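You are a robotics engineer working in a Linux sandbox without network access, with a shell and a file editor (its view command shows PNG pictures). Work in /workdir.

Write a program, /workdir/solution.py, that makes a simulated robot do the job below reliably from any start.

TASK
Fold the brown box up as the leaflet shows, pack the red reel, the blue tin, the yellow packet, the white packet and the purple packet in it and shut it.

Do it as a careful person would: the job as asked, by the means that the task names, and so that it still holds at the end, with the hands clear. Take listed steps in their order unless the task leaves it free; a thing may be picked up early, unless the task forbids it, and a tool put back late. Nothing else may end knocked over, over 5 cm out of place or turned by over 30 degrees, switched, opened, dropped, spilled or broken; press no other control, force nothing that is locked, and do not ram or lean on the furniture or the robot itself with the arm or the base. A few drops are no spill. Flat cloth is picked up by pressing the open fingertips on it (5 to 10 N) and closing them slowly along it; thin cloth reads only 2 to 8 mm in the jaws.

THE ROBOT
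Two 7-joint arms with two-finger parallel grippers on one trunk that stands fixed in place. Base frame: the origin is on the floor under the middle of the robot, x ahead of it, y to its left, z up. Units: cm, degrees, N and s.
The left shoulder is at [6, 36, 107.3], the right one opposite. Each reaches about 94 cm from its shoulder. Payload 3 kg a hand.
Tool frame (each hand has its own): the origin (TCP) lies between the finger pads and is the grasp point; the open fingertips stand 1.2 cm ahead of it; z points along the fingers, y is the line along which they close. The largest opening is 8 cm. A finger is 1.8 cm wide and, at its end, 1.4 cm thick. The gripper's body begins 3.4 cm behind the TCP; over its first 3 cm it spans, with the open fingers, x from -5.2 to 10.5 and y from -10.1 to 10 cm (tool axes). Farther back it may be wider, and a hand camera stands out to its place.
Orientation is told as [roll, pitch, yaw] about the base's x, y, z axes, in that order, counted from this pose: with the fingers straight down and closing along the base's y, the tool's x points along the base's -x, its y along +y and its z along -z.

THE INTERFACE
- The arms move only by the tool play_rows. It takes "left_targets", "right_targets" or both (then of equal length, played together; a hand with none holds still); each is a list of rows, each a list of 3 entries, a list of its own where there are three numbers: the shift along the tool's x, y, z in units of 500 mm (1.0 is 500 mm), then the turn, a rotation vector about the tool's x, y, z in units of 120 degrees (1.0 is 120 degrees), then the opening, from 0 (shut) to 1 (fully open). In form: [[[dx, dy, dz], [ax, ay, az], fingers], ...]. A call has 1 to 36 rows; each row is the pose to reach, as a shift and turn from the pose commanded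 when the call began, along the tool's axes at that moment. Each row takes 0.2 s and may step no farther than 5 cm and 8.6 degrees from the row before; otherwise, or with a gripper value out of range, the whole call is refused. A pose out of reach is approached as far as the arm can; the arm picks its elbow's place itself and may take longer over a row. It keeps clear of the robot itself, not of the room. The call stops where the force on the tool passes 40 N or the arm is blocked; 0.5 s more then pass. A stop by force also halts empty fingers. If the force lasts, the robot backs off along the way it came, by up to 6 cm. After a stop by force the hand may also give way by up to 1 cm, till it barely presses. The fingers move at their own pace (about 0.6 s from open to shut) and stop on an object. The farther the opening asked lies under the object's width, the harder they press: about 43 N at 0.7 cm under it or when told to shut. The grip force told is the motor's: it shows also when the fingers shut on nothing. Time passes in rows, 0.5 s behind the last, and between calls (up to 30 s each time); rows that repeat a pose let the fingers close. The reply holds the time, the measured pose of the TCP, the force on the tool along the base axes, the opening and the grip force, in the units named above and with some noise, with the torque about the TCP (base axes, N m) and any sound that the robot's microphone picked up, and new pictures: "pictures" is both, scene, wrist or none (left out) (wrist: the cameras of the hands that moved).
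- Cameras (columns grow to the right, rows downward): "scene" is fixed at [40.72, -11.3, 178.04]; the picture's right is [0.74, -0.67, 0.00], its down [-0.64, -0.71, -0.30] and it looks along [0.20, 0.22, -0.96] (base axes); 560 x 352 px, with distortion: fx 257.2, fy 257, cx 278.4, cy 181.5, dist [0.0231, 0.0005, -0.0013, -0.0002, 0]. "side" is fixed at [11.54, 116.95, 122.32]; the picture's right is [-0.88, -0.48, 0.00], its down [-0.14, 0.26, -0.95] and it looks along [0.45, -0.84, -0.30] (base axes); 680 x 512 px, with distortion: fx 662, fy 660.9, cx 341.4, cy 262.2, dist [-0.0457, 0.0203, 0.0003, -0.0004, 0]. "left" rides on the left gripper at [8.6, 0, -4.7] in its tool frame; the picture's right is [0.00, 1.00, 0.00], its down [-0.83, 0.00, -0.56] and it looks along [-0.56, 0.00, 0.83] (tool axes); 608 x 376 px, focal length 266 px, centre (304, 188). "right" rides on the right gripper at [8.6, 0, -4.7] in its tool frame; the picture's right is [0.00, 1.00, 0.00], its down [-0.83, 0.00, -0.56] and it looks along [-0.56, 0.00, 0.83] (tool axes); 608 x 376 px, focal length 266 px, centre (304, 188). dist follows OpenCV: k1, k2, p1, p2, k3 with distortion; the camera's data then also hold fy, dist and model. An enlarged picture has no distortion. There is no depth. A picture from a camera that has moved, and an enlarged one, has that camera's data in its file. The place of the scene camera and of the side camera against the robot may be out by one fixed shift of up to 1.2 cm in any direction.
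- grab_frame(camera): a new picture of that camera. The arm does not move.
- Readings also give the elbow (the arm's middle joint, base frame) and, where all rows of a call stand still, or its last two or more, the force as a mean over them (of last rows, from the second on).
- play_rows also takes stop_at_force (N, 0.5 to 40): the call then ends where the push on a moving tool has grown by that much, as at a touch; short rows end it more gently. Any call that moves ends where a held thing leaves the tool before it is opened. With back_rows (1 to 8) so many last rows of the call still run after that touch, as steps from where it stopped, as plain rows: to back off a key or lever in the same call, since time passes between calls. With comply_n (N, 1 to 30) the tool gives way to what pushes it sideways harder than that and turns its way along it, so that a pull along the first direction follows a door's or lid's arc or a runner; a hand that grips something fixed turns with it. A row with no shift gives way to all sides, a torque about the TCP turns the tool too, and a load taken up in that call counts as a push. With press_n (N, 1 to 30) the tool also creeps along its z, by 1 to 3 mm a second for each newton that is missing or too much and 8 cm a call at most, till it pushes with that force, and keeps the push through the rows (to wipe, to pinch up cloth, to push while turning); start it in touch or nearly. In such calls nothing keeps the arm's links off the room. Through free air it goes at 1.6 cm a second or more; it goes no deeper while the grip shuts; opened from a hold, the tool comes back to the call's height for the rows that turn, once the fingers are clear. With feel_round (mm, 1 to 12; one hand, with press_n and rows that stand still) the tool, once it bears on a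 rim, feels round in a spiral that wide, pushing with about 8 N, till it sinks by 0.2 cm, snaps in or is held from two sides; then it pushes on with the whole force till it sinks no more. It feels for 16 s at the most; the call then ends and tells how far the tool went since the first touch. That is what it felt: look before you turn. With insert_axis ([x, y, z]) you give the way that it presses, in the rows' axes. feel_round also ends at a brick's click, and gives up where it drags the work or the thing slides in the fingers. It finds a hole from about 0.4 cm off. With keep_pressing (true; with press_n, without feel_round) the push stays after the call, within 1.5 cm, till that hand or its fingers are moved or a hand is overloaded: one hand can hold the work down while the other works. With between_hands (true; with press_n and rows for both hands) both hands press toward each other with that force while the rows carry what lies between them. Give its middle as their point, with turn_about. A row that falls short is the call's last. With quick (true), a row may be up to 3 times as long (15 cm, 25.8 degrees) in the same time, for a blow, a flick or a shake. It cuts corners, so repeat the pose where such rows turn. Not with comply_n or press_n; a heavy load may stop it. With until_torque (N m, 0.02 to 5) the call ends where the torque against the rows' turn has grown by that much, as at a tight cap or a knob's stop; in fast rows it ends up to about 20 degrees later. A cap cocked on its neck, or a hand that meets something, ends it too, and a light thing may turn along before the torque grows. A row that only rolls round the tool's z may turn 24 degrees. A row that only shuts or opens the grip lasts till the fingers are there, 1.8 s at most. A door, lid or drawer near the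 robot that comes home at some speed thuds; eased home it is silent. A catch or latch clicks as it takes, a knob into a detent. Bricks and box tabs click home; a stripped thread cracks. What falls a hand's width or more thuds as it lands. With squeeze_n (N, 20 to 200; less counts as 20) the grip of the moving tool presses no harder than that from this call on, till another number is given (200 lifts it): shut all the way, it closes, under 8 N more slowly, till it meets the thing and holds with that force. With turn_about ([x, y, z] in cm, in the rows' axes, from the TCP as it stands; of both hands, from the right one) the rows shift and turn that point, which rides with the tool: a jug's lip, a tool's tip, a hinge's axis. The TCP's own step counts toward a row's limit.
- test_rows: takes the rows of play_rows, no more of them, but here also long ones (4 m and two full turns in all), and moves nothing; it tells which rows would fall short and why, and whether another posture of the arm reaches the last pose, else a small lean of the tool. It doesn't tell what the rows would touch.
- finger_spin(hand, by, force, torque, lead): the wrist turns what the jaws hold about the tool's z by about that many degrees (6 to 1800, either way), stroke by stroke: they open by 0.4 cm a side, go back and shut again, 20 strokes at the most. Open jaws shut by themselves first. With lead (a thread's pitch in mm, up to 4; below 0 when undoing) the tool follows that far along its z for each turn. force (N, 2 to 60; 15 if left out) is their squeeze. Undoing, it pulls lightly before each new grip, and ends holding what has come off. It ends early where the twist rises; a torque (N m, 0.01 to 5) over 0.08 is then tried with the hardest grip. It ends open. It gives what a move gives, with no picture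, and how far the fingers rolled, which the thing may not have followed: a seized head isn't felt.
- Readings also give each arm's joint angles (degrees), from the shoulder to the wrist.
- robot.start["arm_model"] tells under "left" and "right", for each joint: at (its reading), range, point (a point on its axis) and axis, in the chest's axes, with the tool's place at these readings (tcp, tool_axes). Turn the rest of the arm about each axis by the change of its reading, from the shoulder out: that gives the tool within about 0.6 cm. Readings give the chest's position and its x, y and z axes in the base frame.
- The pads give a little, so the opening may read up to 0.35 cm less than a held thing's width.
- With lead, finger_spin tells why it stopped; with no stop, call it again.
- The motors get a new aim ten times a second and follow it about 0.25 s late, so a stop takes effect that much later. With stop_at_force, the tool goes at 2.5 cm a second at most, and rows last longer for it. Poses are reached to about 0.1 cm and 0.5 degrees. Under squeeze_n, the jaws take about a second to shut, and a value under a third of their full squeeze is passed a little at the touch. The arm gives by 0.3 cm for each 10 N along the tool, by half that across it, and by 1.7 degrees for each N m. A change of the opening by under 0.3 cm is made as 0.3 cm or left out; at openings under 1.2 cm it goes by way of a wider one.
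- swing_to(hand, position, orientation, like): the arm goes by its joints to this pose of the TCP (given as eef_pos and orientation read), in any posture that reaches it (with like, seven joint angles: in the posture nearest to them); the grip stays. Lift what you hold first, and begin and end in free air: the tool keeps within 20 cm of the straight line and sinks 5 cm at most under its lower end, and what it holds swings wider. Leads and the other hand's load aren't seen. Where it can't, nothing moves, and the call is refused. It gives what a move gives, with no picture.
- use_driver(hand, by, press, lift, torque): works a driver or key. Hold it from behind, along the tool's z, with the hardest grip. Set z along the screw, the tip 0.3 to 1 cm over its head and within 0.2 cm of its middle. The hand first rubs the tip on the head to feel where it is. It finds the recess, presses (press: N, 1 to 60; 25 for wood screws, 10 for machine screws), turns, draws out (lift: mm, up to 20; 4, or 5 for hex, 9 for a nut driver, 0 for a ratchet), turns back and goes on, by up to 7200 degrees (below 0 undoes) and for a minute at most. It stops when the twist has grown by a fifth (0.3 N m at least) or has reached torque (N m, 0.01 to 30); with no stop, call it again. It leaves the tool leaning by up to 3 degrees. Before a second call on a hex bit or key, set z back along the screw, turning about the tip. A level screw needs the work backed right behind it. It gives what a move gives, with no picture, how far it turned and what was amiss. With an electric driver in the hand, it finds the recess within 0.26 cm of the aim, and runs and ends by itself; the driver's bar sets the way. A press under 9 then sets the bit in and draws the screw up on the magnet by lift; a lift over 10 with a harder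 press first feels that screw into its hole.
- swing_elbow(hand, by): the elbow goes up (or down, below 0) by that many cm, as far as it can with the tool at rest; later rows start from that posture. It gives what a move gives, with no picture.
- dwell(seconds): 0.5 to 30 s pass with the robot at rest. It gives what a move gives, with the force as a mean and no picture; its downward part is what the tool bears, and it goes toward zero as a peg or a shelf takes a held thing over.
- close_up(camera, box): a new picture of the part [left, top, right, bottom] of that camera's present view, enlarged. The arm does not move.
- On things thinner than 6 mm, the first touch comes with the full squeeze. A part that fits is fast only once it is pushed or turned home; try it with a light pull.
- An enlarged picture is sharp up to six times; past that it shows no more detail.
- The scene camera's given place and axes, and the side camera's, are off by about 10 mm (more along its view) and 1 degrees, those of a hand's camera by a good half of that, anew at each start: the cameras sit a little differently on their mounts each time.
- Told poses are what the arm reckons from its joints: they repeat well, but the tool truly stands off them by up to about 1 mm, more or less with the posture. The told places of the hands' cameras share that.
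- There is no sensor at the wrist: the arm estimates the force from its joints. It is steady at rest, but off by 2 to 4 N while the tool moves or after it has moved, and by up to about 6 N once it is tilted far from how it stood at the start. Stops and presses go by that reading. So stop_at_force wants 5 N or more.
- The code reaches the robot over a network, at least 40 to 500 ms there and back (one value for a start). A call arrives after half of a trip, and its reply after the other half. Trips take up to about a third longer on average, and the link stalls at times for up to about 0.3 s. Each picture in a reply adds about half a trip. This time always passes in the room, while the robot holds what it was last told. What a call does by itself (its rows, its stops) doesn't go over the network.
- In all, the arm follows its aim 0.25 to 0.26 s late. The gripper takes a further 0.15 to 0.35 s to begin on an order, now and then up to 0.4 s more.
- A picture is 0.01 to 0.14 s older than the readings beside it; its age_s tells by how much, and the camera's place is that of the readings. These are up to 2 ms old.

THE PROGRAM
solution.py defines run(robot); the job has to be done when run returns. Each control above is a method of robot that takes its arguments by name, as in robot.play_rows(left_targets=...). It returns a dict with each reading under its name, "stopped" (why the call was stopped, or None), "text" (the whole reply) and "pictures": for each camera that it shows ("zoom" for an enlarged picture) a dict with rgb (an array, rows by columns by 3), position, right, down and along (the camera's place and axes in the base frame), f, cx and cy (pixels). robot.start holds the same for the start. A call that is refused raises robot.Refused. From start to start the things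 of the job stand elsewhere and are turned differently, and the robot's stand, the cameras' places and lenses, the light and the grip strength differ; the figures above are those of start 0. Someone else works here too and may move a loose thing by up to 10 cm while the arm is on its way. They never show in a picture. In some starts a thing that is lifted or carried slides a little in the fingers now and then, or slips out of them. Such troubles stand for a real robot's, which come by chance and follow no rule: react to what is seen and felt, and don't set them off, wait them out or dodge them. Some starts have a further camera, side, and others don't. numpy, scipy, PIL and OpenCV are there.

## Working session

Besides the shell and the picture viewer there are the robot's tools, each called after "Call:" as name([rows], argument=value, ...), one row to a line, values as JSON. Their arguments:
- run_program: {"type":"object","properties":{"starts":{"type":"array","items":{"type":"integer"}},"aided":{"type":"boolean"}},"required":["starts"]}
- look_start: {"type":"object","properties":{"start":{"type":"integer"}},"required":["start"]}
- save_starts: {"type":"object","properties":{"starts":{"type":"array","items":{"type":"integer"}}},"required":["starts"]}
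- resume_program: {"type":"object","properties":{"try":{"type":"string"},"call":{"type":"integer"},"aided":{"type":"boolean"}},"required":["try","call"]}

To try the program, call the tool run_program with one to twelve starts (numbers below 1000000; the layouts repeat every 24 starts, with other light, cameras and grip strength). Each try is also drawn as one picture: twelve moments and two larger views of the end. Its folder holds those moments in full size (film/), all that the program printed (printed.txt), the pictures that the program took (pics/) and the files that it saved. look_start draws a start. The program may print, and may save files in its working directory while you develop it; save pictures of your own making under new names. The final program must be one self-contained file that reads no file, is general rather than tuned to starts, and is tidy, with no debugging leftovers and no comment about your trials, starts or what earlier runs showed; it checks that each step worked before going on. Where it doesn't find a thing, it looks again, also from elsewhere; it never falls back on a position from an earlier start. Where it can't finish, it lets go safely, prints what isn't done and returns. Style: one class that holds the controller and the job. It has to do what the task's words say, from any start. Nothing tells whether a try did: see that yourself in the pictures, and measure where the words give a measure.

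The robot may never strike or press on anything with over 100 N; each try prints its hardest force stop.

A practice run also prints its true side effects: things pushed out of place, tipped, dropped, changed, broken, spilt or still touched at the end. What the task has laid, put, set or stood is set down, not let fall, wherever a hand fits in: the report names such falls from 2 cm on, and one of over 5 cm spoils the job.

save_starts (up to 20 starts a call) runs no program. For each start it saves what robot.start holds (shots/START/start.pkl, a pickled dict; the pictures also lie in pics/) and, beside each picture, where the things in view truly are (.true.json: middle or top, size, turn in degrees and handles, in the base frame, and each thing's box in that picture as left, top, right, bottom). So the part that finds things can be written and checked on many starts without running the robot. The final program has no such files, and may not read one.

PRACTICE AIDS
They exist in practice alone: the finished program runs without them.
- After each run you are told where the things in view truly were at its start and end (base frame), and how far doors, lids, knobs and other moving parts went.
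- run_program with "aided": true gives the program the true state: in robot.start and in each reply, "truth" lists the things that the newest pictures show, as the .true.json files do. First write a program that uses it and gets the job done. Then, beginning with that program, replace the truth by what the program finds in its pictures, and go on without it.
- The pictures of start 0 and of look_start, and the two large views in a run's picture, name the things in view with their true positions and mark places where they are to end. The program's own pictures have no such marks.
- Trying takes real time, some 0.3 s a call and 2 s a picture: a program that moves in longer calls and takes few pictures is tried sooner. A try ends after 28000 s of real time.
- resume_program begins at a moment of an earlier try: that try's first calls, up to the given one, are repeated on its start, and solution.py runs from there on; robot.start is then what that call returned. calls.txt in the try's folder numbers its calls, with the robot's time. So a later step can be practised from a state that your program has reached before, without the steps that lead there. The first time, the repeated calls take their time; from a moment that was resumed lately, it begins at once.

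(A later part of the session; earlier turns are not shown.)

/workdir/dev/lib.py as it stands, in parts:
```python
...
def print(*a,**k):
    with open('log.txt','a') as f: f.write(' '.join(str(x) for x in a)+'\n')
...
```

```bash
cd /workdir && ls && cat dev/lib.py && cat dev/e5.py && ls runs 2>/dev/null | head -30
```

```text
dev
pics
runs
shots
solution.py
start0
import numpy as np, cv2, json
from scipy.spatial.transform import Rotation as Rot
DOWN=np.diag([-1.,1.,-1.])
def rot(axis,deg):
    a=np.asarray(axis,float); return Rot.from_rotvec(a/np.linalg.norm(a)*np.radians(deg)).as_matrix()
X,Y,Z=np.eye(3)
np.set_printoptions(suppress=True)
_LOG=[]
def print(*a,**k):
    with open('log.txt','a') as f: f.write(' '.join(str(x) for x in a)+'\n')
def V(*a): return np.array(a,float)
class Dev:
    def __init__(s,robot):
        s.r=robot; s.last=robot.start; s.cmd={}; s.T={}; s.n=0; s.cams=dict(robot.start.get('pictures') or {})
        for h in('left','right'): s.sync(h); s.cmd[h][2]=s.last[h+'_width']
        s.table=74.0; s.upd(robot.start)
        if 'brown box' not in s.T or 'scene' not in s.cams: s.tr('start')
    def upd(s,r):
        for t in r.get('truth') or []: s.T[t['name']]=t
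    def meas(s,h):
        return np.array(s.last[h+'_eef_pos']),Rot.from_euler('xyz',s.last[h+'_orientation'],degrees=True).as_matrix()@DOWN
    def sync(s,h):
        p,R=s.meas(h); s.cmd[h]=[p,R,s.cmd[h][2] if h in s.cmd else 8.]
    def F(s,h): return np.array(s.last[h+'_contact_force'])
    def tr(s,tag='',cam='scene'):
        r=s.r.grab_frame(camera=cam); s.n+=1; s.upd(r)
        L=r.get('truth') or []
        ab=lambda n:''.join(w[0] if w in('left','right') else w[:2].title() for w in n[10:].split())
        b=s.T.get('brown box',{})
        print(f'#{s.n} {tag}:',b.get('centre'),b.get('yaw'),b.get('tilt'),' '.join(f"{ab(t['name'])}={t['now']:.0f}" for t in sorted(L,key=lambda t:t['name']) if 'now' in t))
        return r
    def boxtruth(s):
        b=s.T['brown box']; s.c=V(b['centre'][0],b['centre'][1],s.table); yaw=b['yaw']
        s.B=rot(Z,yaw)
    def W(s,p): return s.c+s.B@np.asarray(p,float)
    def L(s,p): return s.B.T@(np.asarray(p)-s.c)
    def play(s,left=None,right=None,step=3.0,turn=7.0,hold=0,**kw):
        """waypoints (pos,R,width cm) in base frame"""
        paths={h:w for h,w in(('left',left),('right',right)) if w}
        n=max(len(w) for w in paths.values())
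        cur={h:tuple(s.cmd[h]) for h in paths}; rows={h:[] for h in paths}
        for i in range(n):
            tg={}
            for h,w in paths.items():
                q=w[min(i,len(w)-1)]; tg[h]=tuple(c if a is None else a for a,c in zip(q,cur[h]))
            k=1
            for h in paths:
                k=max(k,int(np.ceil(np.linalg.norm(tg[h][0]-cur[h][0])/step-1e-6)),int(np.ceil(np.degrees(Rot.from_matrix(cur[h][1].T@tg[h][1]).magnitude())/turn-1e-6)))
            for h in paths:
                rv=Rot.from_matrix(cur[h][1].T@tg[h][1]).as_rotvec()
                for j in range(1,k+1):
                    f=j/k; rows[h].append((cur[h][0]+f*(tg[h][0]-cur[h][0]),cur[h][1]@Rot.from_rotvec(rv*f).as_matrix(),cur[h][2]+f*(tg[h][2]-cur[h][2])))
                cur[h]=tg[h]
        for h in paths: rows[h]+=[rows[h][-1]]*hold
        N=len(next(iter(rows.values())))
        for a in range(0,N,36):
            args={}
            for h in paths:
                p0,R0,_=s.cmd[h]
                args[h+'_targets']=[[(R0.T@(p-p0)/50).tolist(),(Rot.from_matrix(R0.T@R).as_rotvec(degrees=True)/120).tolist(),float(np.clip(w/8,0,1))] for p,R,w in rows[h][a:a+36]]
            r=s.r.play_rows(**args,**kw); s.last=r; s.n+=1; s.upd(r)
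            for h in paths: s.cmd[h]=list(rows[h][a:a+36][-1])
            extra=[l for l in r['text'].split('\n') if not l.startswith(('t:','left_','right_','chest','left joints','right joints'))]
            if extra: print(f'  #{s.n} !',' | '.join(extra)[:300])
            if r['stopped'] or 'press_n' in kw or 'comply_n' in kw:
                for h in paths: s.sync(h)
                if r['stopped']: break
        return r
    def test(s,left=None,right=None):
        args={}
        for h,w in(('left',left),('right',right)):
            if w:
                p0,R0,_=s.cmd[h]
                args[h+'_targets']=[[(R0.T@(p-p0)/50).tolist(),(Rot.from_matrix(R0.T@R).as_rotvec(degrees=True)/120).tolist(),float(np.clip(o/8,0,1))] for p,R,o in w]
        s.n+=1
        return s.r.test_rows(**args)['text']
    def st(s,h,tag=''):
        p,R=s.meas(h)
        print(f'  #{s.n} {tag} {h[0]} loc',s.L(p).round(2),'err',(s.B.T@(p-s.cmd[h][0])).round(2),'F',(s.B.T@s.F(h)).round(1),'w',s.last[h+'_width'])
    def zoom(s,cam,p,size):
        if cam not in s.cams: s.cams[cam]=s.r.grab_frame(camera=cam)['pictures'][cam]; s.n+=1
        c=s.cams[cam]
        d=np.asarray(p)-c['position']; z=d@c['along']; u=c['cx']+c['f']*(d@c['right'])/z; v=c['cy']+c['f']*(d@c['down'])/z
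        H,Wd=c['rgb'].shape[:2]; a=size*c['f']/z/2; b=a*H/Wd
        s.n+=1
        return s.r.close_up(camera=cam,box=[max(0,u-a),max(0,v-b),min(Wd,u+a),min(H,v+b)])
def hand(yaw,lean=None,deg=0):
    """fingers down, yawed; the wrist leans toward the base direction lean"""
    R=rot(Z,yaw)@DOWN
    return R if not deg else rot(np.cross(Z,lean),deg)@R

def tipz(a): return 1.2*np.cos(np.radians(a))+.9*np.sin(np.radians(a))
def side(d,push,hold,sx,RP,RH):
    O=8
    def P(x,z): return d.W([sx*x,0,z])
    d.play(**{push:[(P(17.2,9),RP,O),(P(17.2,1.7),RP,O)],hold:[(P(-4,9),RH,O),(P(-4,2),RH,O)]},hold=1)
    d.play(**{push:[(P(17.2,1.1),RP,O)],hold:[(P(-4,1.5-1.3),RH,O)]},step=.3,hold=3); d.st(push); d.st(hold)
    F0=d.F(push)
    for x in (16.3,15.9,15.6,15.4,15.2):
        d.play(**{push:[(P(x,1.0),RP,O)]},step=.2,hold=2); d.st(push,x)
        if sx*(d.B.T@(d.F(push)-F0))[0]>13: break
    d.st(hold)
    pre=16.35-x; a0=0
    for a in (10,20,35,50,70):
        t=np.radians(np.linspace(a0,a,5)[1:]); a0=a
        xs=10.15+.9-pre*np.clip((70-np.degrees(t))/45,.3,1)+5.3*np.cos(t); zs=1.1+np.minimum(5.3*np.sin(t),4.2)
        d.play(**{push:[(P(x,z),RP,O) for x,z in zip(xs,zs)]},step=.3,hold=2); d.st(push,a)
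        if a in(20,35,70): d.tr()
    for a in (90,108):
        t=np.radians(a); h=4.2; x=10.15+h/np.tan(t)+.9+.15-.15
        d.play(**{push:[(P(x,1.2+h),RP,O)]},step=.3,hold=2); d.st(push,a); d.tr()
        d.play(**{push:[(P(15,1.2+h),RP,O)]},step=.5,hold=2); d.st(push,a); d.tr('released')
    d.st(hold)
    d.play(**{push:[(P(17,10),RP,O)],hold:[(P(-4,2),RH,O),(P(-4,10),RH,O)]}); d.tr('off')
def run(robot):
    d=Dev(robot); d.boxtruth(); by=d.T['brown box']['yaw']-180
    RL=hand(by); RR=hand(by+180)
    d.play(right=[(d.W([-6,0,10]),hand(by+90),8),(d.W([-6,0,10]),RR,8)])
    side(d,'left','right',1,RL,RR); d.boxtruth()
    side(d,'right','left',-1,RR,RL)
    robot.dwell(seconds=20); d.n+=1; d.tr('later')
    d.zoom('side',d.W([0,0,5]),50)
003_start0
004_start0
005_start0
006_start0
007_start0
008_start0
009_start0
010_start0
011_start0
012_start18
013_start18
014_start18
```

View /workdir/start0/pics/000_scene.png

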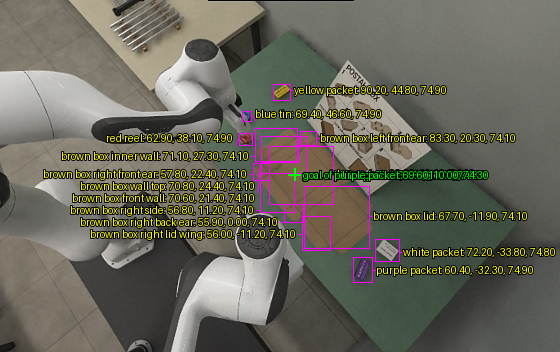

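View /workdir/start0/pics/000_side.png

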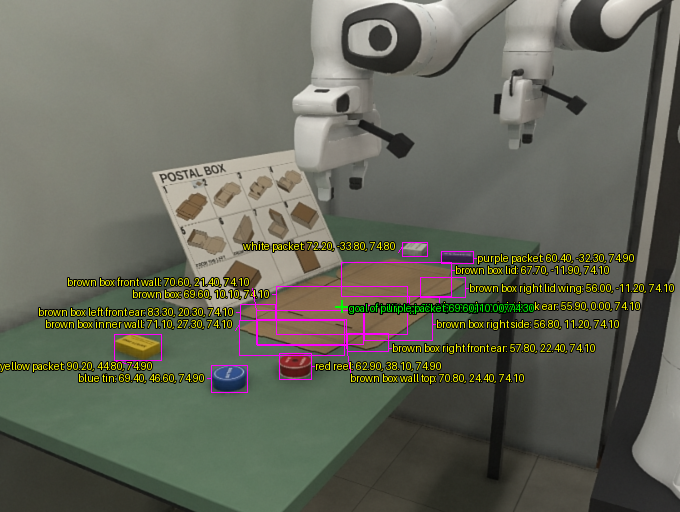

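```bash
cd /workdir && ls pics runs/004_start0 runs/004_start0/pics runs/014_start18 runs/014_start18/* | head -120; cat runs/014_start18/log.txt; cat dev/geo.py dev/sum.py dev/tile.py; cat shots/0/pics/*scene*.true.json | head -c 5000
```

```text
runs/014_start18/calls.txt
runs/014_start18/film.png
runs/014_start18/log.txt
runs/014_start18/printed.txt
runs/014_start18/solution.py

pics:

runs/004_start0:
calls.txt
film
film.png
pics
printed.txt
solution.py

runs/004_start0/pics:
000_left.json
000_left.png
000_right.json
000_right.png
000_scene.json
000_scene.png
000_side.json
000_side.png
001_zoom.json
001_zoom.png
002_zoom.json
002_zoom.png
003_zoom.json
003_zoom.png
004_zoom.json
004_zoom.png
006_zoom.json
006_zoom.png
007_zoom.json
007_zoom.png
008_zoom.json
008_zoom.png
009_zoom.json
009_zoom.png

runs/014_start18:
calls.txt
film
film.png
log.txt
pics
printed.txt
solution.py

runs/014_start18/film:
00_0s.png
01_10s.png
02_28s.png
03_33s.png
04_39s.png
05_46s.png
06_60s.png
07_66s.png
08_70s.png
09_77s.png
10_102s.png
11_102s.png

runs/014_start18/pics:
006_scene.json
006_scene.png
020_scene.json
020_scene.png
022_scene.json
022_scene.png
025_scene.json
025_scene.png
027_scene.json
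027_scene.png
029_scene.json
029_scene.png
031_scene.json
031_scene.png
033_scene.json
033_scene.png
035_scene.json
035_scene.png
048_scene.json
048_scene.png
050_scene.json
050_scene.png
053_scene.json
053_scene.png
055_scene.json
055_scene.png
057_scene.json
057_scene.png
059_scene.json
059_scene.png
061_scene.json
061_scene.png
063_scene.json
063_scene.png
066_scene.json
066_scene.png
067_side.json
067_side.png
068_zoom.json
068_zoom.png
#1 start: [58.6, -1.7, 74.2] 171.0 0 BaWa=-0 FrWa=0 lBaEa=0 lSi=0 Li=0 rBaEa=0 rFrEa=0 rSi=0 WaTo=0
  #4  l loc [17.38  0.01  1.11] err [0.18 0.01 0.01] F [0.2 1.5 3.8] w 7.99
  #4  r loc [-4.07 -0.12  1.5 ] err [-0.07 -0.12  1.3 ] F [ 6.4  5.1 26.7] w 7.99
  #5 16.3 l loc [16.47  0.06  1.  ] err [0.17 0.06 0.  ] F [1.7 0.4 3. ] w 7.99
  #6 15.9 l loc [16.22  0.02  1.02] err [0.32 0.02 0.02] F [ 5.2 -1.9  4.3] w 7.99
  #7 15.6 l loc [16.1   0.03  1.03] err [0.5  0.03 0.03] F [ 9.2 -1.6  3. ] w 7.99
  #8 15.4 l loc [15.95  0.03  1.02] err [0.55 0.03 0.02] F [10.4 -1.3  4.5] w 7.99
  #9 15.2 l loc [15.95  0.03  1.02] err [0.75 0.03 0.02] F [10.2 -1.2  4.3] w 7.99
  #9  r loc [-4.32 -0.15  1.5 ] err [-0.32 -0.15  1.3 ] F [ 0.3  2.6 24.6] w 7.99
  #10 ! left hand out of reach, approached as far as the arm can: row 3 (row 3: the arm would meet the other arm; short by 0.4 cm and 0.0 degrees)
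  #10 10 l loc [15.94  0.02  1.03] err [ 0.82  0.02 -0.99] F [ 9.8 -1.1  2.3] w 7.99
  #11 ! left hand out of reach, approached as far as the arm can: row 2 (row 2: the arm would meet the other arm; short by 0.5 cm and 0.0 degrees)
  #11 20 l loc [15.93  0.02  1.03] err [ 1.05  0.02 -1.88] F [ 9.7 -1.1  2. ] w 7.99
#12 : [58.9, -1.6, 74.1] 171.0 0 BaWa=0 FrWa=0 lBaEa=0 lFrEa=0 lSi=0 rBaEa=0 rFrEa=0 rSi=0 WaTo=0
  #13 ! left hand out of reach, approached as far as the arm can: row 2 (row 2: the arm would meet the other arm; short by 0.3 cm and 0.0 degrees)
  #13 35 l loc [15.92  0.03  1.03] err [ 1.42  0.03 -3.11] F [ 9.5 -1.   2.3] w 7.99
#14 : [58.9, -1.6, 74.1] 171.0 0 BaWa=0 FrWa=0 lBaEa=0 lFrEa=0 lSi=0 rBaEa=0 rFrEa=0 rSi=0 WaTo=0
  #15 ! left hand out of reach, approached as far as the arm can: row 1 (row 1: the arm would meet the other arm; short by 0.3 cm and 0.0 degrees)
  #15 50 l loc [15.92  0.03  1.03] err [ 1.98  0.03 -4.13] F [ 9.5 -1.   2.1] w 7.99
  #16 ! left hand out of reach, approached as far as the arm can: row 2 (row 2: the arm would meet the other arm; short by 0.4 cm and 0.0 degrees)
  #16 70 l loc [15.92  0.03  1.03] err [ 3.4   0.03 -4.27] F [ 9.3 -1.   2. ] w 7.99
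#17 : [59.0, -1.6, 74.1] 171.0 0 BaWa=0 FrWa=0 lBaEa=0 lFrEa=0 lSi=0 rBaEa=0 rFrEa=0 rSi=0 WaTo=0
  #18 ! left hand out of reach, approached as far as the arm can: row 2 (row 2: the arm would meet the other arm; short by 0.6 cm and 0.0 degrees)
  #18 90 l loc [15.91  0.03  1.03] err [ 4.86  0.03 -4.37] F [ 9.2 -0.9  2. ] w 7.99
#19 : [59.0, -1.6, 74.1] 171.0 0 BaWa=0 FrWa=0 lBaEa=0 lFrEa=0 lSi=0 rBaEa=0 rFrEa=0 rSi=0 WaTo=0
  #20 90 l loc [19.58  0.05  1.2 ] err [ 4.58  0.05 -4.2 ] F [-1.6  0.9  2.3] w 7.99
#21 released: [59.0, -1.6, 74.1] 171.0 0 BaWa=0 FrWa=0 lBaEa=0 lFrEa=0 lSi=0 rBaEa=0 rFrEa=0 rSi=1 WaTo=0
  #22 ! left hand out of reach, approached as far as the arm can: row 15 (row 15: the arm would meet the other arm; short by 0.5 cm and 0.0 degrees)
  #22 108 l loc [15.92  0.03  1.14] err [ 6.24  0.03 -4.26] F [ 8.1 -1.5  2.1] w 7.99
#23 : [59.0, -1.6, 74.1] 171.0 0 BaWa=0 FrWa=0 lBaEa=0 lFrEa=0 lSi=0 rBaEa=0 rFrEa=0 rSi=0 WaTo=-0
  #24 108 l loc [20.88  0.03  1.21] err [ 5.88  0.03 -4.19] F [0.1 1.  1.9] w 7.99
#25 released: [59.0, -1.6, 74.1] 171.0 0 BaWa=0 FrWa=0 lBaEa=0 lFrEa=0 lSi=0 rBaEa=0 rFrEa=0 rSi=0 WaTo=-0
  #25  r loc [-4.36 -0.16  1.5 ] err [-0.36 -0.16  1.3 ] F [-0.2  2.1 24.5] w 7.99
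#27 off: [58.7, -1.7, 74.2] 171.0 0 BaWa=-0 FrWa=0 lBaEa=0 lFrEa=0 lSi=0 rBaEa=0 rFrEa=0 rSi=0 WaTo=-0
  #28 ! stops so far: 1, the hardest at 132 N | stopped in row 8 (left hand): the force on the tool passed its limit at 132 N (the readings are from after the stop); the commanded pose is now the measured one
  #29 ! left hand out of reach, approached as far as the arm can: row 19 (row 19: the arm would meet the other arm; short by 0.5 cm and 0.0 degrees) | stops so far: 1, the hardest at 132 N
  #29  r loc [-17.18  -0.03   1.59] err [ 0.02 -0.03  0.49] F [-0.3 -0.8 -1.5] w 7.99
  #29  l loc [4.77 0.26 1.56] err [0.77 0.26 1.36] F [10.   0.5 26.9] w 7.99
  #30 ! stops so far: 1, the hardest at 132 N
  #30 16.3 r loc [-16.29   0.     1.53] err [0.01 0.   0.53] F [-1.5 -0.2 -0.1] w 7.99
  #31 ! stops so far: 1, the hardest at 132 N
  #31 15.9 r loc [-15.88  -0.04   1.53] err [ 0.02 -0.04  0.53] F [-0.3 -0.6  0.7] w 7.99
  #32 ! stops so far: 1, the hardest at 132 N
  #32 15.6 r loc [-15.55  -0.08   1.52] err [ 0.05 -0.08  0.52] F [ 0.3 -1.7  0.1] w 7.99
  #33 ! stops so far: 1, the hardest at 132 N
  #33 15.4 r loc [-15.41  -0.02   1.52] err [-0.01 -0.02  0.52] F [-0.4 -0.1  1.2] w 7.99
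  #34 ! stops so far: 1, the hardest at 132 N
  #34 15.2 r loc [-15.4   -0.05   1.52] err [-0.2  -0.05  0.52] F [-0.7 -0.8  1.1] w 7.99
  #34  l loc [4.7  0.26 1.54] err [0.7  0.26 1.34] F [ 7.9  1.2 26. ] w 7.99
  #35 ! stops so far: 1, the hardest at 132 N
  #35 10 r loc [-15.28  -0.04   2.43] err [-0.16 -0.04  0.41] F [ 1.1 -0.2 -1. ] w 7.99
  #36 ! right hand out of reach, approached as far as the arm can: row 4 (row 4: the arm would meet the other arm; short by 0.4 cm and 0.0 degrees) | stops so far: 1, the hardest at 132 N
  #36 20 r loc [-15.23  -0.02   2.94] err [-0.35 -0.02  0.03] F [ 1.4 -0.2 -1.4] w 7.99
#37 : [63.2, -2.8, 74.1] 170.0 0 BaWa=0 FrWa=0 lBaEa=0 lFrEa=0 lSi=-0 rBaEa=0 rFrEa=0 rSi=0 WaTo=-0
  #38 ! right hand out of reach, approached as far as the arm can: row 2 (row 2: the arm would meet the other arm; short by 0.3 cm and 0.0 degrees) | stops so far: 1, the hardest at 132 N
  #38 35 r loc [-15.23  -0.02   2.95] err [-0.74 -0.02 -1.19] F [ 1.3 -0.2 -1.3] w 7.99
#39 : [63.3, -2.8, 74.1] 170.0 0 BaWa=0 FrWa=0 lBaEa=0 lFrEa=0 lSi=-0 rBaEa=0 rFrEa=0 rSi=0 WaTo=-0
  #40 ! right hand out of reach, approached as far as the arm can: row 1 (row 1: the arm would meet the other arm; short by 0.3 cm and 0.0 degrees) | stops so far: 1, the hardest at 132 N
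  #40 50 r loc [-15.23  -0.02   2.94] err [-1.29 -0.02 -2.22] F [ 1.4 -0.2 -1.4] w 7.99
  #41 ! right hand out of reach, approached as far as the arm can: row 2 (row 2: the arm would meet the other arm; short by 0.4 cm and 0.0 degrees) | stops so far: 1, the hardest at 132 N
  #41 70 r loc [-15.23  -0.02   2.95] err [-2.72 -0.02 -2.35] F [ 1.4 -0.2 -1.4] w 7.99
#42 : [63.3, -2.8, 74.1] 170.0 0 BaWa=0 FrWa=0 lBaEa=0 lFrEa=0 lSi=-0 rBaEa=0 rFrEa=0 rSi=0 WaTo=-0
  #43 ! right hand out of reach, approached as far as the arm can: row 2 (row 2: the arm would meet the other arm; short by 0.6 cm and 0.0 degrees) | stops so far: 1, the hardest at 132 N
  #43 90 r loc [-15.23  -0.02   2.94] err [-4.18 -0.02 -2.46] F [ 1.4 -0.2 -1.3] w 7.99
#44 : [63.3, -2.8, 74.1] 170.0 0 BaWa=0 FrWa=0 lBaEa=0 lFrEa=0 lSi=-0 rBaEa=0 rFrEa=0 rSi=0 WaTo=-0
  #45 ! stops so far: 1, the hardest at 132 N
  #45 90 r loc [-19.13  -0.02   2.92] err [-4.13 -0.02 -2.48] F [ 1.2 -0.9 -0.3] w 7.99
#46 released: [63.3, -2.8, 74.1] 170.0 0 BaWa=0 FrWa=0 lBaEa=0 lFrEa=0 lSi=-0 rBaEa=0 rFrEa=0 rSi=0 WaTo=-0
  #47 ! right hand out of reach, approached as far as the arm can: row 15 (row 15: the arm would meet the other arm; short by 0.6 cm and 0.0 degrees) | stops so far: 1, the hardest at 132 N
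  #47 108 r loc [-15.28  -0.02   2.9 ] err [-5.6  -0.02 -2.5 ] F [ 0.8 -0.5 -1.1] w 7.99
#48 : [63.3, -2.8, 74.1] 171.0 0 BaWa=0 FrWa=0 lBaEa=0 lFrEa=0 lSi=-0 rBaEa=0 rFrEa=0 rSi=0 WaTo=-0
  #49 ! stops so far: 1, the hardest at 132 N
  #49 108 r loc [-20.61  -0.07   2.95] err [-5.61 -0.07 -2.45] F [ 1.7 -0.  -0.7] w 7.99
#50 released: [63.3, -2.8, 74.1] 171.0 0 BaWa=0 FrWa=0 lBaEa=0 lFrEa=0 lSi=-0 rBaEa=0 rFrEa=0 rSi=0 WaTo=-0
  #50  l loc [4.62 0.26 1.57] err [0.62 0.26 1.37] F [ 6.   1.3 25.5] w 7.99
  #51 ! right hand out of reach, approached as far as the arm can: row 2 (row 2: the arm is stretched; short by 1.7 cm and 0.0 degrees) | stops so far: 1, the hardest at 132 N
#52 off: [63.2, -2.6, 74.2] 170.0 0 BaWa=-0 FrWa=0 lBaEa=0 lFrEa=0 lSi=-0 rBaEa=0 rFrEa=0 rSi=0 WaTo=-0
#54 later: [63.2, -2.6, 74.2] 170.0 0 BaWa=-0 FrWa=0 lBaEa=0 lFrEa=0 lSi=-0 rBaEa=0 rFrEa=0 rSi=0 WaTo=-0
import sys; sys.path.insert(0,'dev')
from sum import truth
import numpy as np, collections
A=collections.defaultdict(lambda: collections.defaultdict(list))
for s in range(24):
    T=truth(s); b=T['brown box']; c=np.array(b['centre'][:2]); y=np.radians(b['yaw'])
    # refine yaw by lid centre
    if 'brown box lid' in T:
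        d=np.array(T['brown box lid']['centre'][:2])-c; y=np.arctan2(d[1],d[0])-np.pi/2
    R=np.array([[np.cos(y),-np.sin(y)],[np.sin(y),np.cos(y)]])
    for n,t in T.items():
        if 'pivot' in t:
            for k in('centre','pivot'): A[n][k].append((np.array(t[k][:2])-c)@R)
            A[n]['axis'].append(np.array(t['axis'][:2])@R)
            if 'handles' in t: A[n]['h'].append((np.array(t['handles'][0][:2])-c)@R)
            A[n]['so'].append(t['shut_open'])
for n in sorted(A): print(n[10:].ljust(16),len(A[n]['centre']),{k:np.mean(v,0).round(2).tolist() for k,v in A[n].items()})
import pickle,json,sys,glob
import numpy as np
def truth(s):
    T={}
    for f in glob.glob(f'shots/{s}/pics/*.true.json'):
        for t in json.load(open(f))['things']:
            t.pop('box',None);T[t['name']]=t
    return T
if __name__=='__main__':
  for s in range(24):
    d=pickle.load(open(f'shots/{s}/start.pkl','rb'))
    T=truth(s)
    print('==',s,list(d['pictures']),d['left_eef_pos'],d['right_eef_pos'],d['chest position'],d['pictures']['scene']['position'])
    for n,t in T.items():
        if 'size' in t: print('   ',n,t.get('centre',t.get('top')),t['size'],t['yaw'])
    print('   ',[n[10:] for n in T if 'size' not in T[n]])
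import sys,glob
from PIL import Image,ImageDraw
out=sys.argv[1]; n=int(sys.argv[2]); w=int(sys.argv[3]); fs=sys.argv[4:]
ims=[Image.open(f).convert('RGB') for f in fs]
ims=[i.resize((w,int(i.height*w/i.width)),Image.LANCZOS) for i in ims]
h=max(i.height for i in ims)
W=Image.new('RGB',(w*n,h*((len(ims)+n-1)//n)))
for k,(i,f) in enumerate(zip(ims,fs)):
    ImageDraw.Draw(i).text((4,4),f.split('/')[-1][:-4],fill='yellow'); W.paste(i,(w*(k%n),h*(k//n)))
W.save(out)
{"time_s": 0.0, "things": [{"name": "brown box", "centre": [69.6, 10.1, 74.1], "size": [20.3, 17.3, 0.3], "yaw": 175.0, "tilt": 0, "foot_top_z": [74.0, 74.3], "box": [269, 146, 333, 204]}, {"name": "red reel", "centre": [62.9, 38.1, 74.9], "size": [5.2, 5.2, 1.9], "yaw": 107.0, "tilt": 0, "foot_top_z": [74.0, 75.9], "box": [239, 133, 252, 145]}, {"name": "brown box inside", "top": [69.6, 10.0, 74.3], "size": [17.6, 13.6], "yaw": 175.0}, {"name": "blue tin", "centre": [69.4, 46.6, 74.9], "size": [5.3, 5.3, 1.9], "yaw": -63.0, "tilt": 0, "foot_top_z": [74.0, 75.9], "box": [242, 111, 251, 121]}, {"name": "yellow packet", "centre": [90.2, 44.8, 74.9], "size": [7.0, 3.8, 1.8], "yaw": -4.0, "tilt": 0, "foot_top_z": [74.0, 75.8], "box": [273, 84, 290, 100]}, {"name": "white packet", "centre": [72.2, -33.8, 74.8], "size": [6.4, 5.0, 1.7], "yaw": 98.0, "tilt": 0, "foot_top_z": [74.0, 75.7], "box": [375, 239, 399, 261]}, {"name": "purple packet", "centre": [60.4, -32.3, 74.9], "size": [7.8, 3.4, 1.8], "yaw": 20.0, "tilt": 0, "foot_top_z": [74.0, 75.8], "box": [353, 257, 372, 282]}, {"name": "brown box right front ear", "centre": [57.8, 22.4, 74.1], "handles": [[58.4, 24.7, 74.1]], "moves": "turns", "axis": [1.0, -0.09, 0.0], "pivot": [57.5, 19.5, 74.1], "now": -0.0, "shut_open": [90.0, 0.0], "box": [253, 163, 269, 180]}, {"name":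 "brown box inner wall", "centre": [71.1, 27.3, 74.1], "handles": [[71.2, 29.1, 74.1]], "moves": "turns", "axis": [1.0, -0.09, 0.0], "pivot": [70.9, 24.7, 74.1], "now": -0.0, "shut_open": [90.0, 0.0], "box": [255, 128, 297, 161]}, {"name": "brown box wall top", "centre": [70.8, 24.4, 74.1], "moves": "turns", "axis": [1.0, -0.09, 0.0], "pivot": [70.8, 24.1, 74.1], "now": -0.0, "shut_open": [90.0, 0.0], "box": [261, 136, 298, 162]}, {"name": "brown box front wall", "centre": [70.6, 21.4, 74.1], "moves": "turns", "axis": [1.0, -0.09, 0.0], "pivot": [70.3, 18.8, 74.1], "now": -0.0, "shut_open": [90.0, 0.0], "box": [261, 136, 307, 173]}, {"name": "brown box right side", "centre": [56.8, 11.2, 74.1], "moves": "turns", "axis": [0.09, 1.0, 0.0], "pivot": [59.5, 11.0, 74.1], "now": 0.0, "shut_open": [90.0, 0.0], "box": [260, 173, 294, 212]}, {"name": "brown box right lid wing", "centre": [56.0, -11.2, 74.1], "handles": [[54.2, -12.3, 74.1]], "moves": "turns", "axis": [0.09, 1.0, 0.0], "pivot": [58.0, -11.1, 74.1], "now": 0.0, "shut_open": [90.0, 0.0], "box": [302, 216, 330, 250]}, {"name": "brown box right back ear", "centre": [55.9, 0.0, 74.1], "handles": [[56.1, -2.3, 74.1]], "moves": "turns", "axis": [-1.0, 0.09, 0.0], "pivot": [56.1, 3.0, 74.1], "now": 0.0, "shut_open": [90.0, 0.0], "box": [284, 204, 303, 222]}, {"name": "brown box left front ear", "centre": [83.3, 20.3, 74.1], "handles": [[82.5, 22.6, 74.1]], "moves": "turns", "axis": [1.0, -0.09, 0.0], "pivot": [83.1, 17.3, 74.1], "now": -0.0, "shut_open": [90.0, 0.0], "box": [300, 131, 316, 145]}, {"name": "brown box lid", "centre": [67.7, -11.9, 74.1], "moves": "turns", "axis": [-1.0, 0.09, 0.0], "pivot": [68.4, -3.8, 74.1], "now": 0.0, "shut_open": [90.0, 0.0], "box": [304, 186, 369, 248]}]}
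```

```bash
cd /workdir && python3 dev/tile.py /tmp/t.png 2 760 runs/004_start0/pics/00{1,2,3,4}_zoom.png && python3 dev/tile.py /tmp/t2.png 2 760 runs/004_start0/pics/00{6,7,8,9}_zoom.png; python3 -c "
import pickle
d=pickle.load(open('shots/0/start.pkl','rb'))
print(d.keys()); import pprint; pprint.pprint(d['arm_model'],width=200,compact=True)"
```

```text
dict_keys(['stopped', 'text', 't', 'left_eef_pos', 'left_orientation', 'left_contact_force', 'left_wrist_torque', 'left_width', 'left_finger_force', 'left_joint angles', 'left_elbow', 'right_eef_pos', 'right_orientation', 'right_contact_force', 'right_wrist_torque', 'right_width', 'right_finger_force', 'right_joint angles', 'right_elbow', 'chest position', 'chest axes', 'pictures', 'arm_model'])
{'left': {'at': [1.87, -3.38, 1.23, 128.09, 0.06, 55.29, 3.04],
          'axis': [[0.0, 0.0, -1.0], [0.0327, 0.9995, 0.0], [0.0589, -0.0019, -0.9983], [0.0541, 0.9985, 0.0013], [-0.8208, 0.0437, 0.5695], [0.0534, 0.9986, 0.0003], [0.0, -0.0003, 1.0]],
          'point': [[6.0, 36.0, 0.0], [6.0, 36.0, 0.0], [4.14, 36.06, 31.55], [12.36, 35.61, 32.03], [48.57, 33.67, 16.94], [48.57, 33.67, 16.94], [57.36, 33.21, 6.24]],
          'range': [[-164.0, 164.0], [-99.0, 99.0], [-164.0, 164.0], [6.0, 174.0], [-164.0, 164.0], [-33.0, 179.0], [-209.0, 119.0]],
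          'slides': [False, False, False, False, False, False, False],
          'tcp': [57.36, 33.21, -3.76],
          'tool_axes': [[-1.0, 0.0004, 0.0], [0.0004, 1.0, 0.0003], [0.0, 0.0003, -1.0]]},
 'right': {'at': [31.5, -15.4, 9.08, 134.57, 2.76, 60.64, 38.91],
           'axis': [[0.0, 0.0, 1.0], [-0.5224, 0.8527, 0.0], [-0.2265, -0.1388, 0.9641], [-0.6456, 0.7626, -0.0419], [0.6785, 0.5475, -0.4897], [-0.6279, 0.7783, 0.0001], [0.0004, 0.0005, -1.0]],
           'point': [[6.0, -36.0, 0.0], [6.0, -36.0, 0.0], [-1.16, -40.38, 30.47], [4.86, -35.17, 32.63], [33.81, -11.3, 21.01], [33.81, -11.3, 21.01], [40.66, -5.77, 10.31]],
           'range': [[-164.0, 164.0], [-99.0, 99.0], [-164.0, 164.0], [6.0, 174.0], [-164.0, 164.0], [-33.0, 179.0], [-209.0, 119.0]],
           'slides': [False, False, False, False, False, False, False],
           'tcp': [40.66, -5.77, 0.31],
           'tool_axes': [[-1.0, 0.0003, -0.0004], [0.0003, 1.0, 0.0005], [0.0004, 0.0005, -1.0]]}}
```

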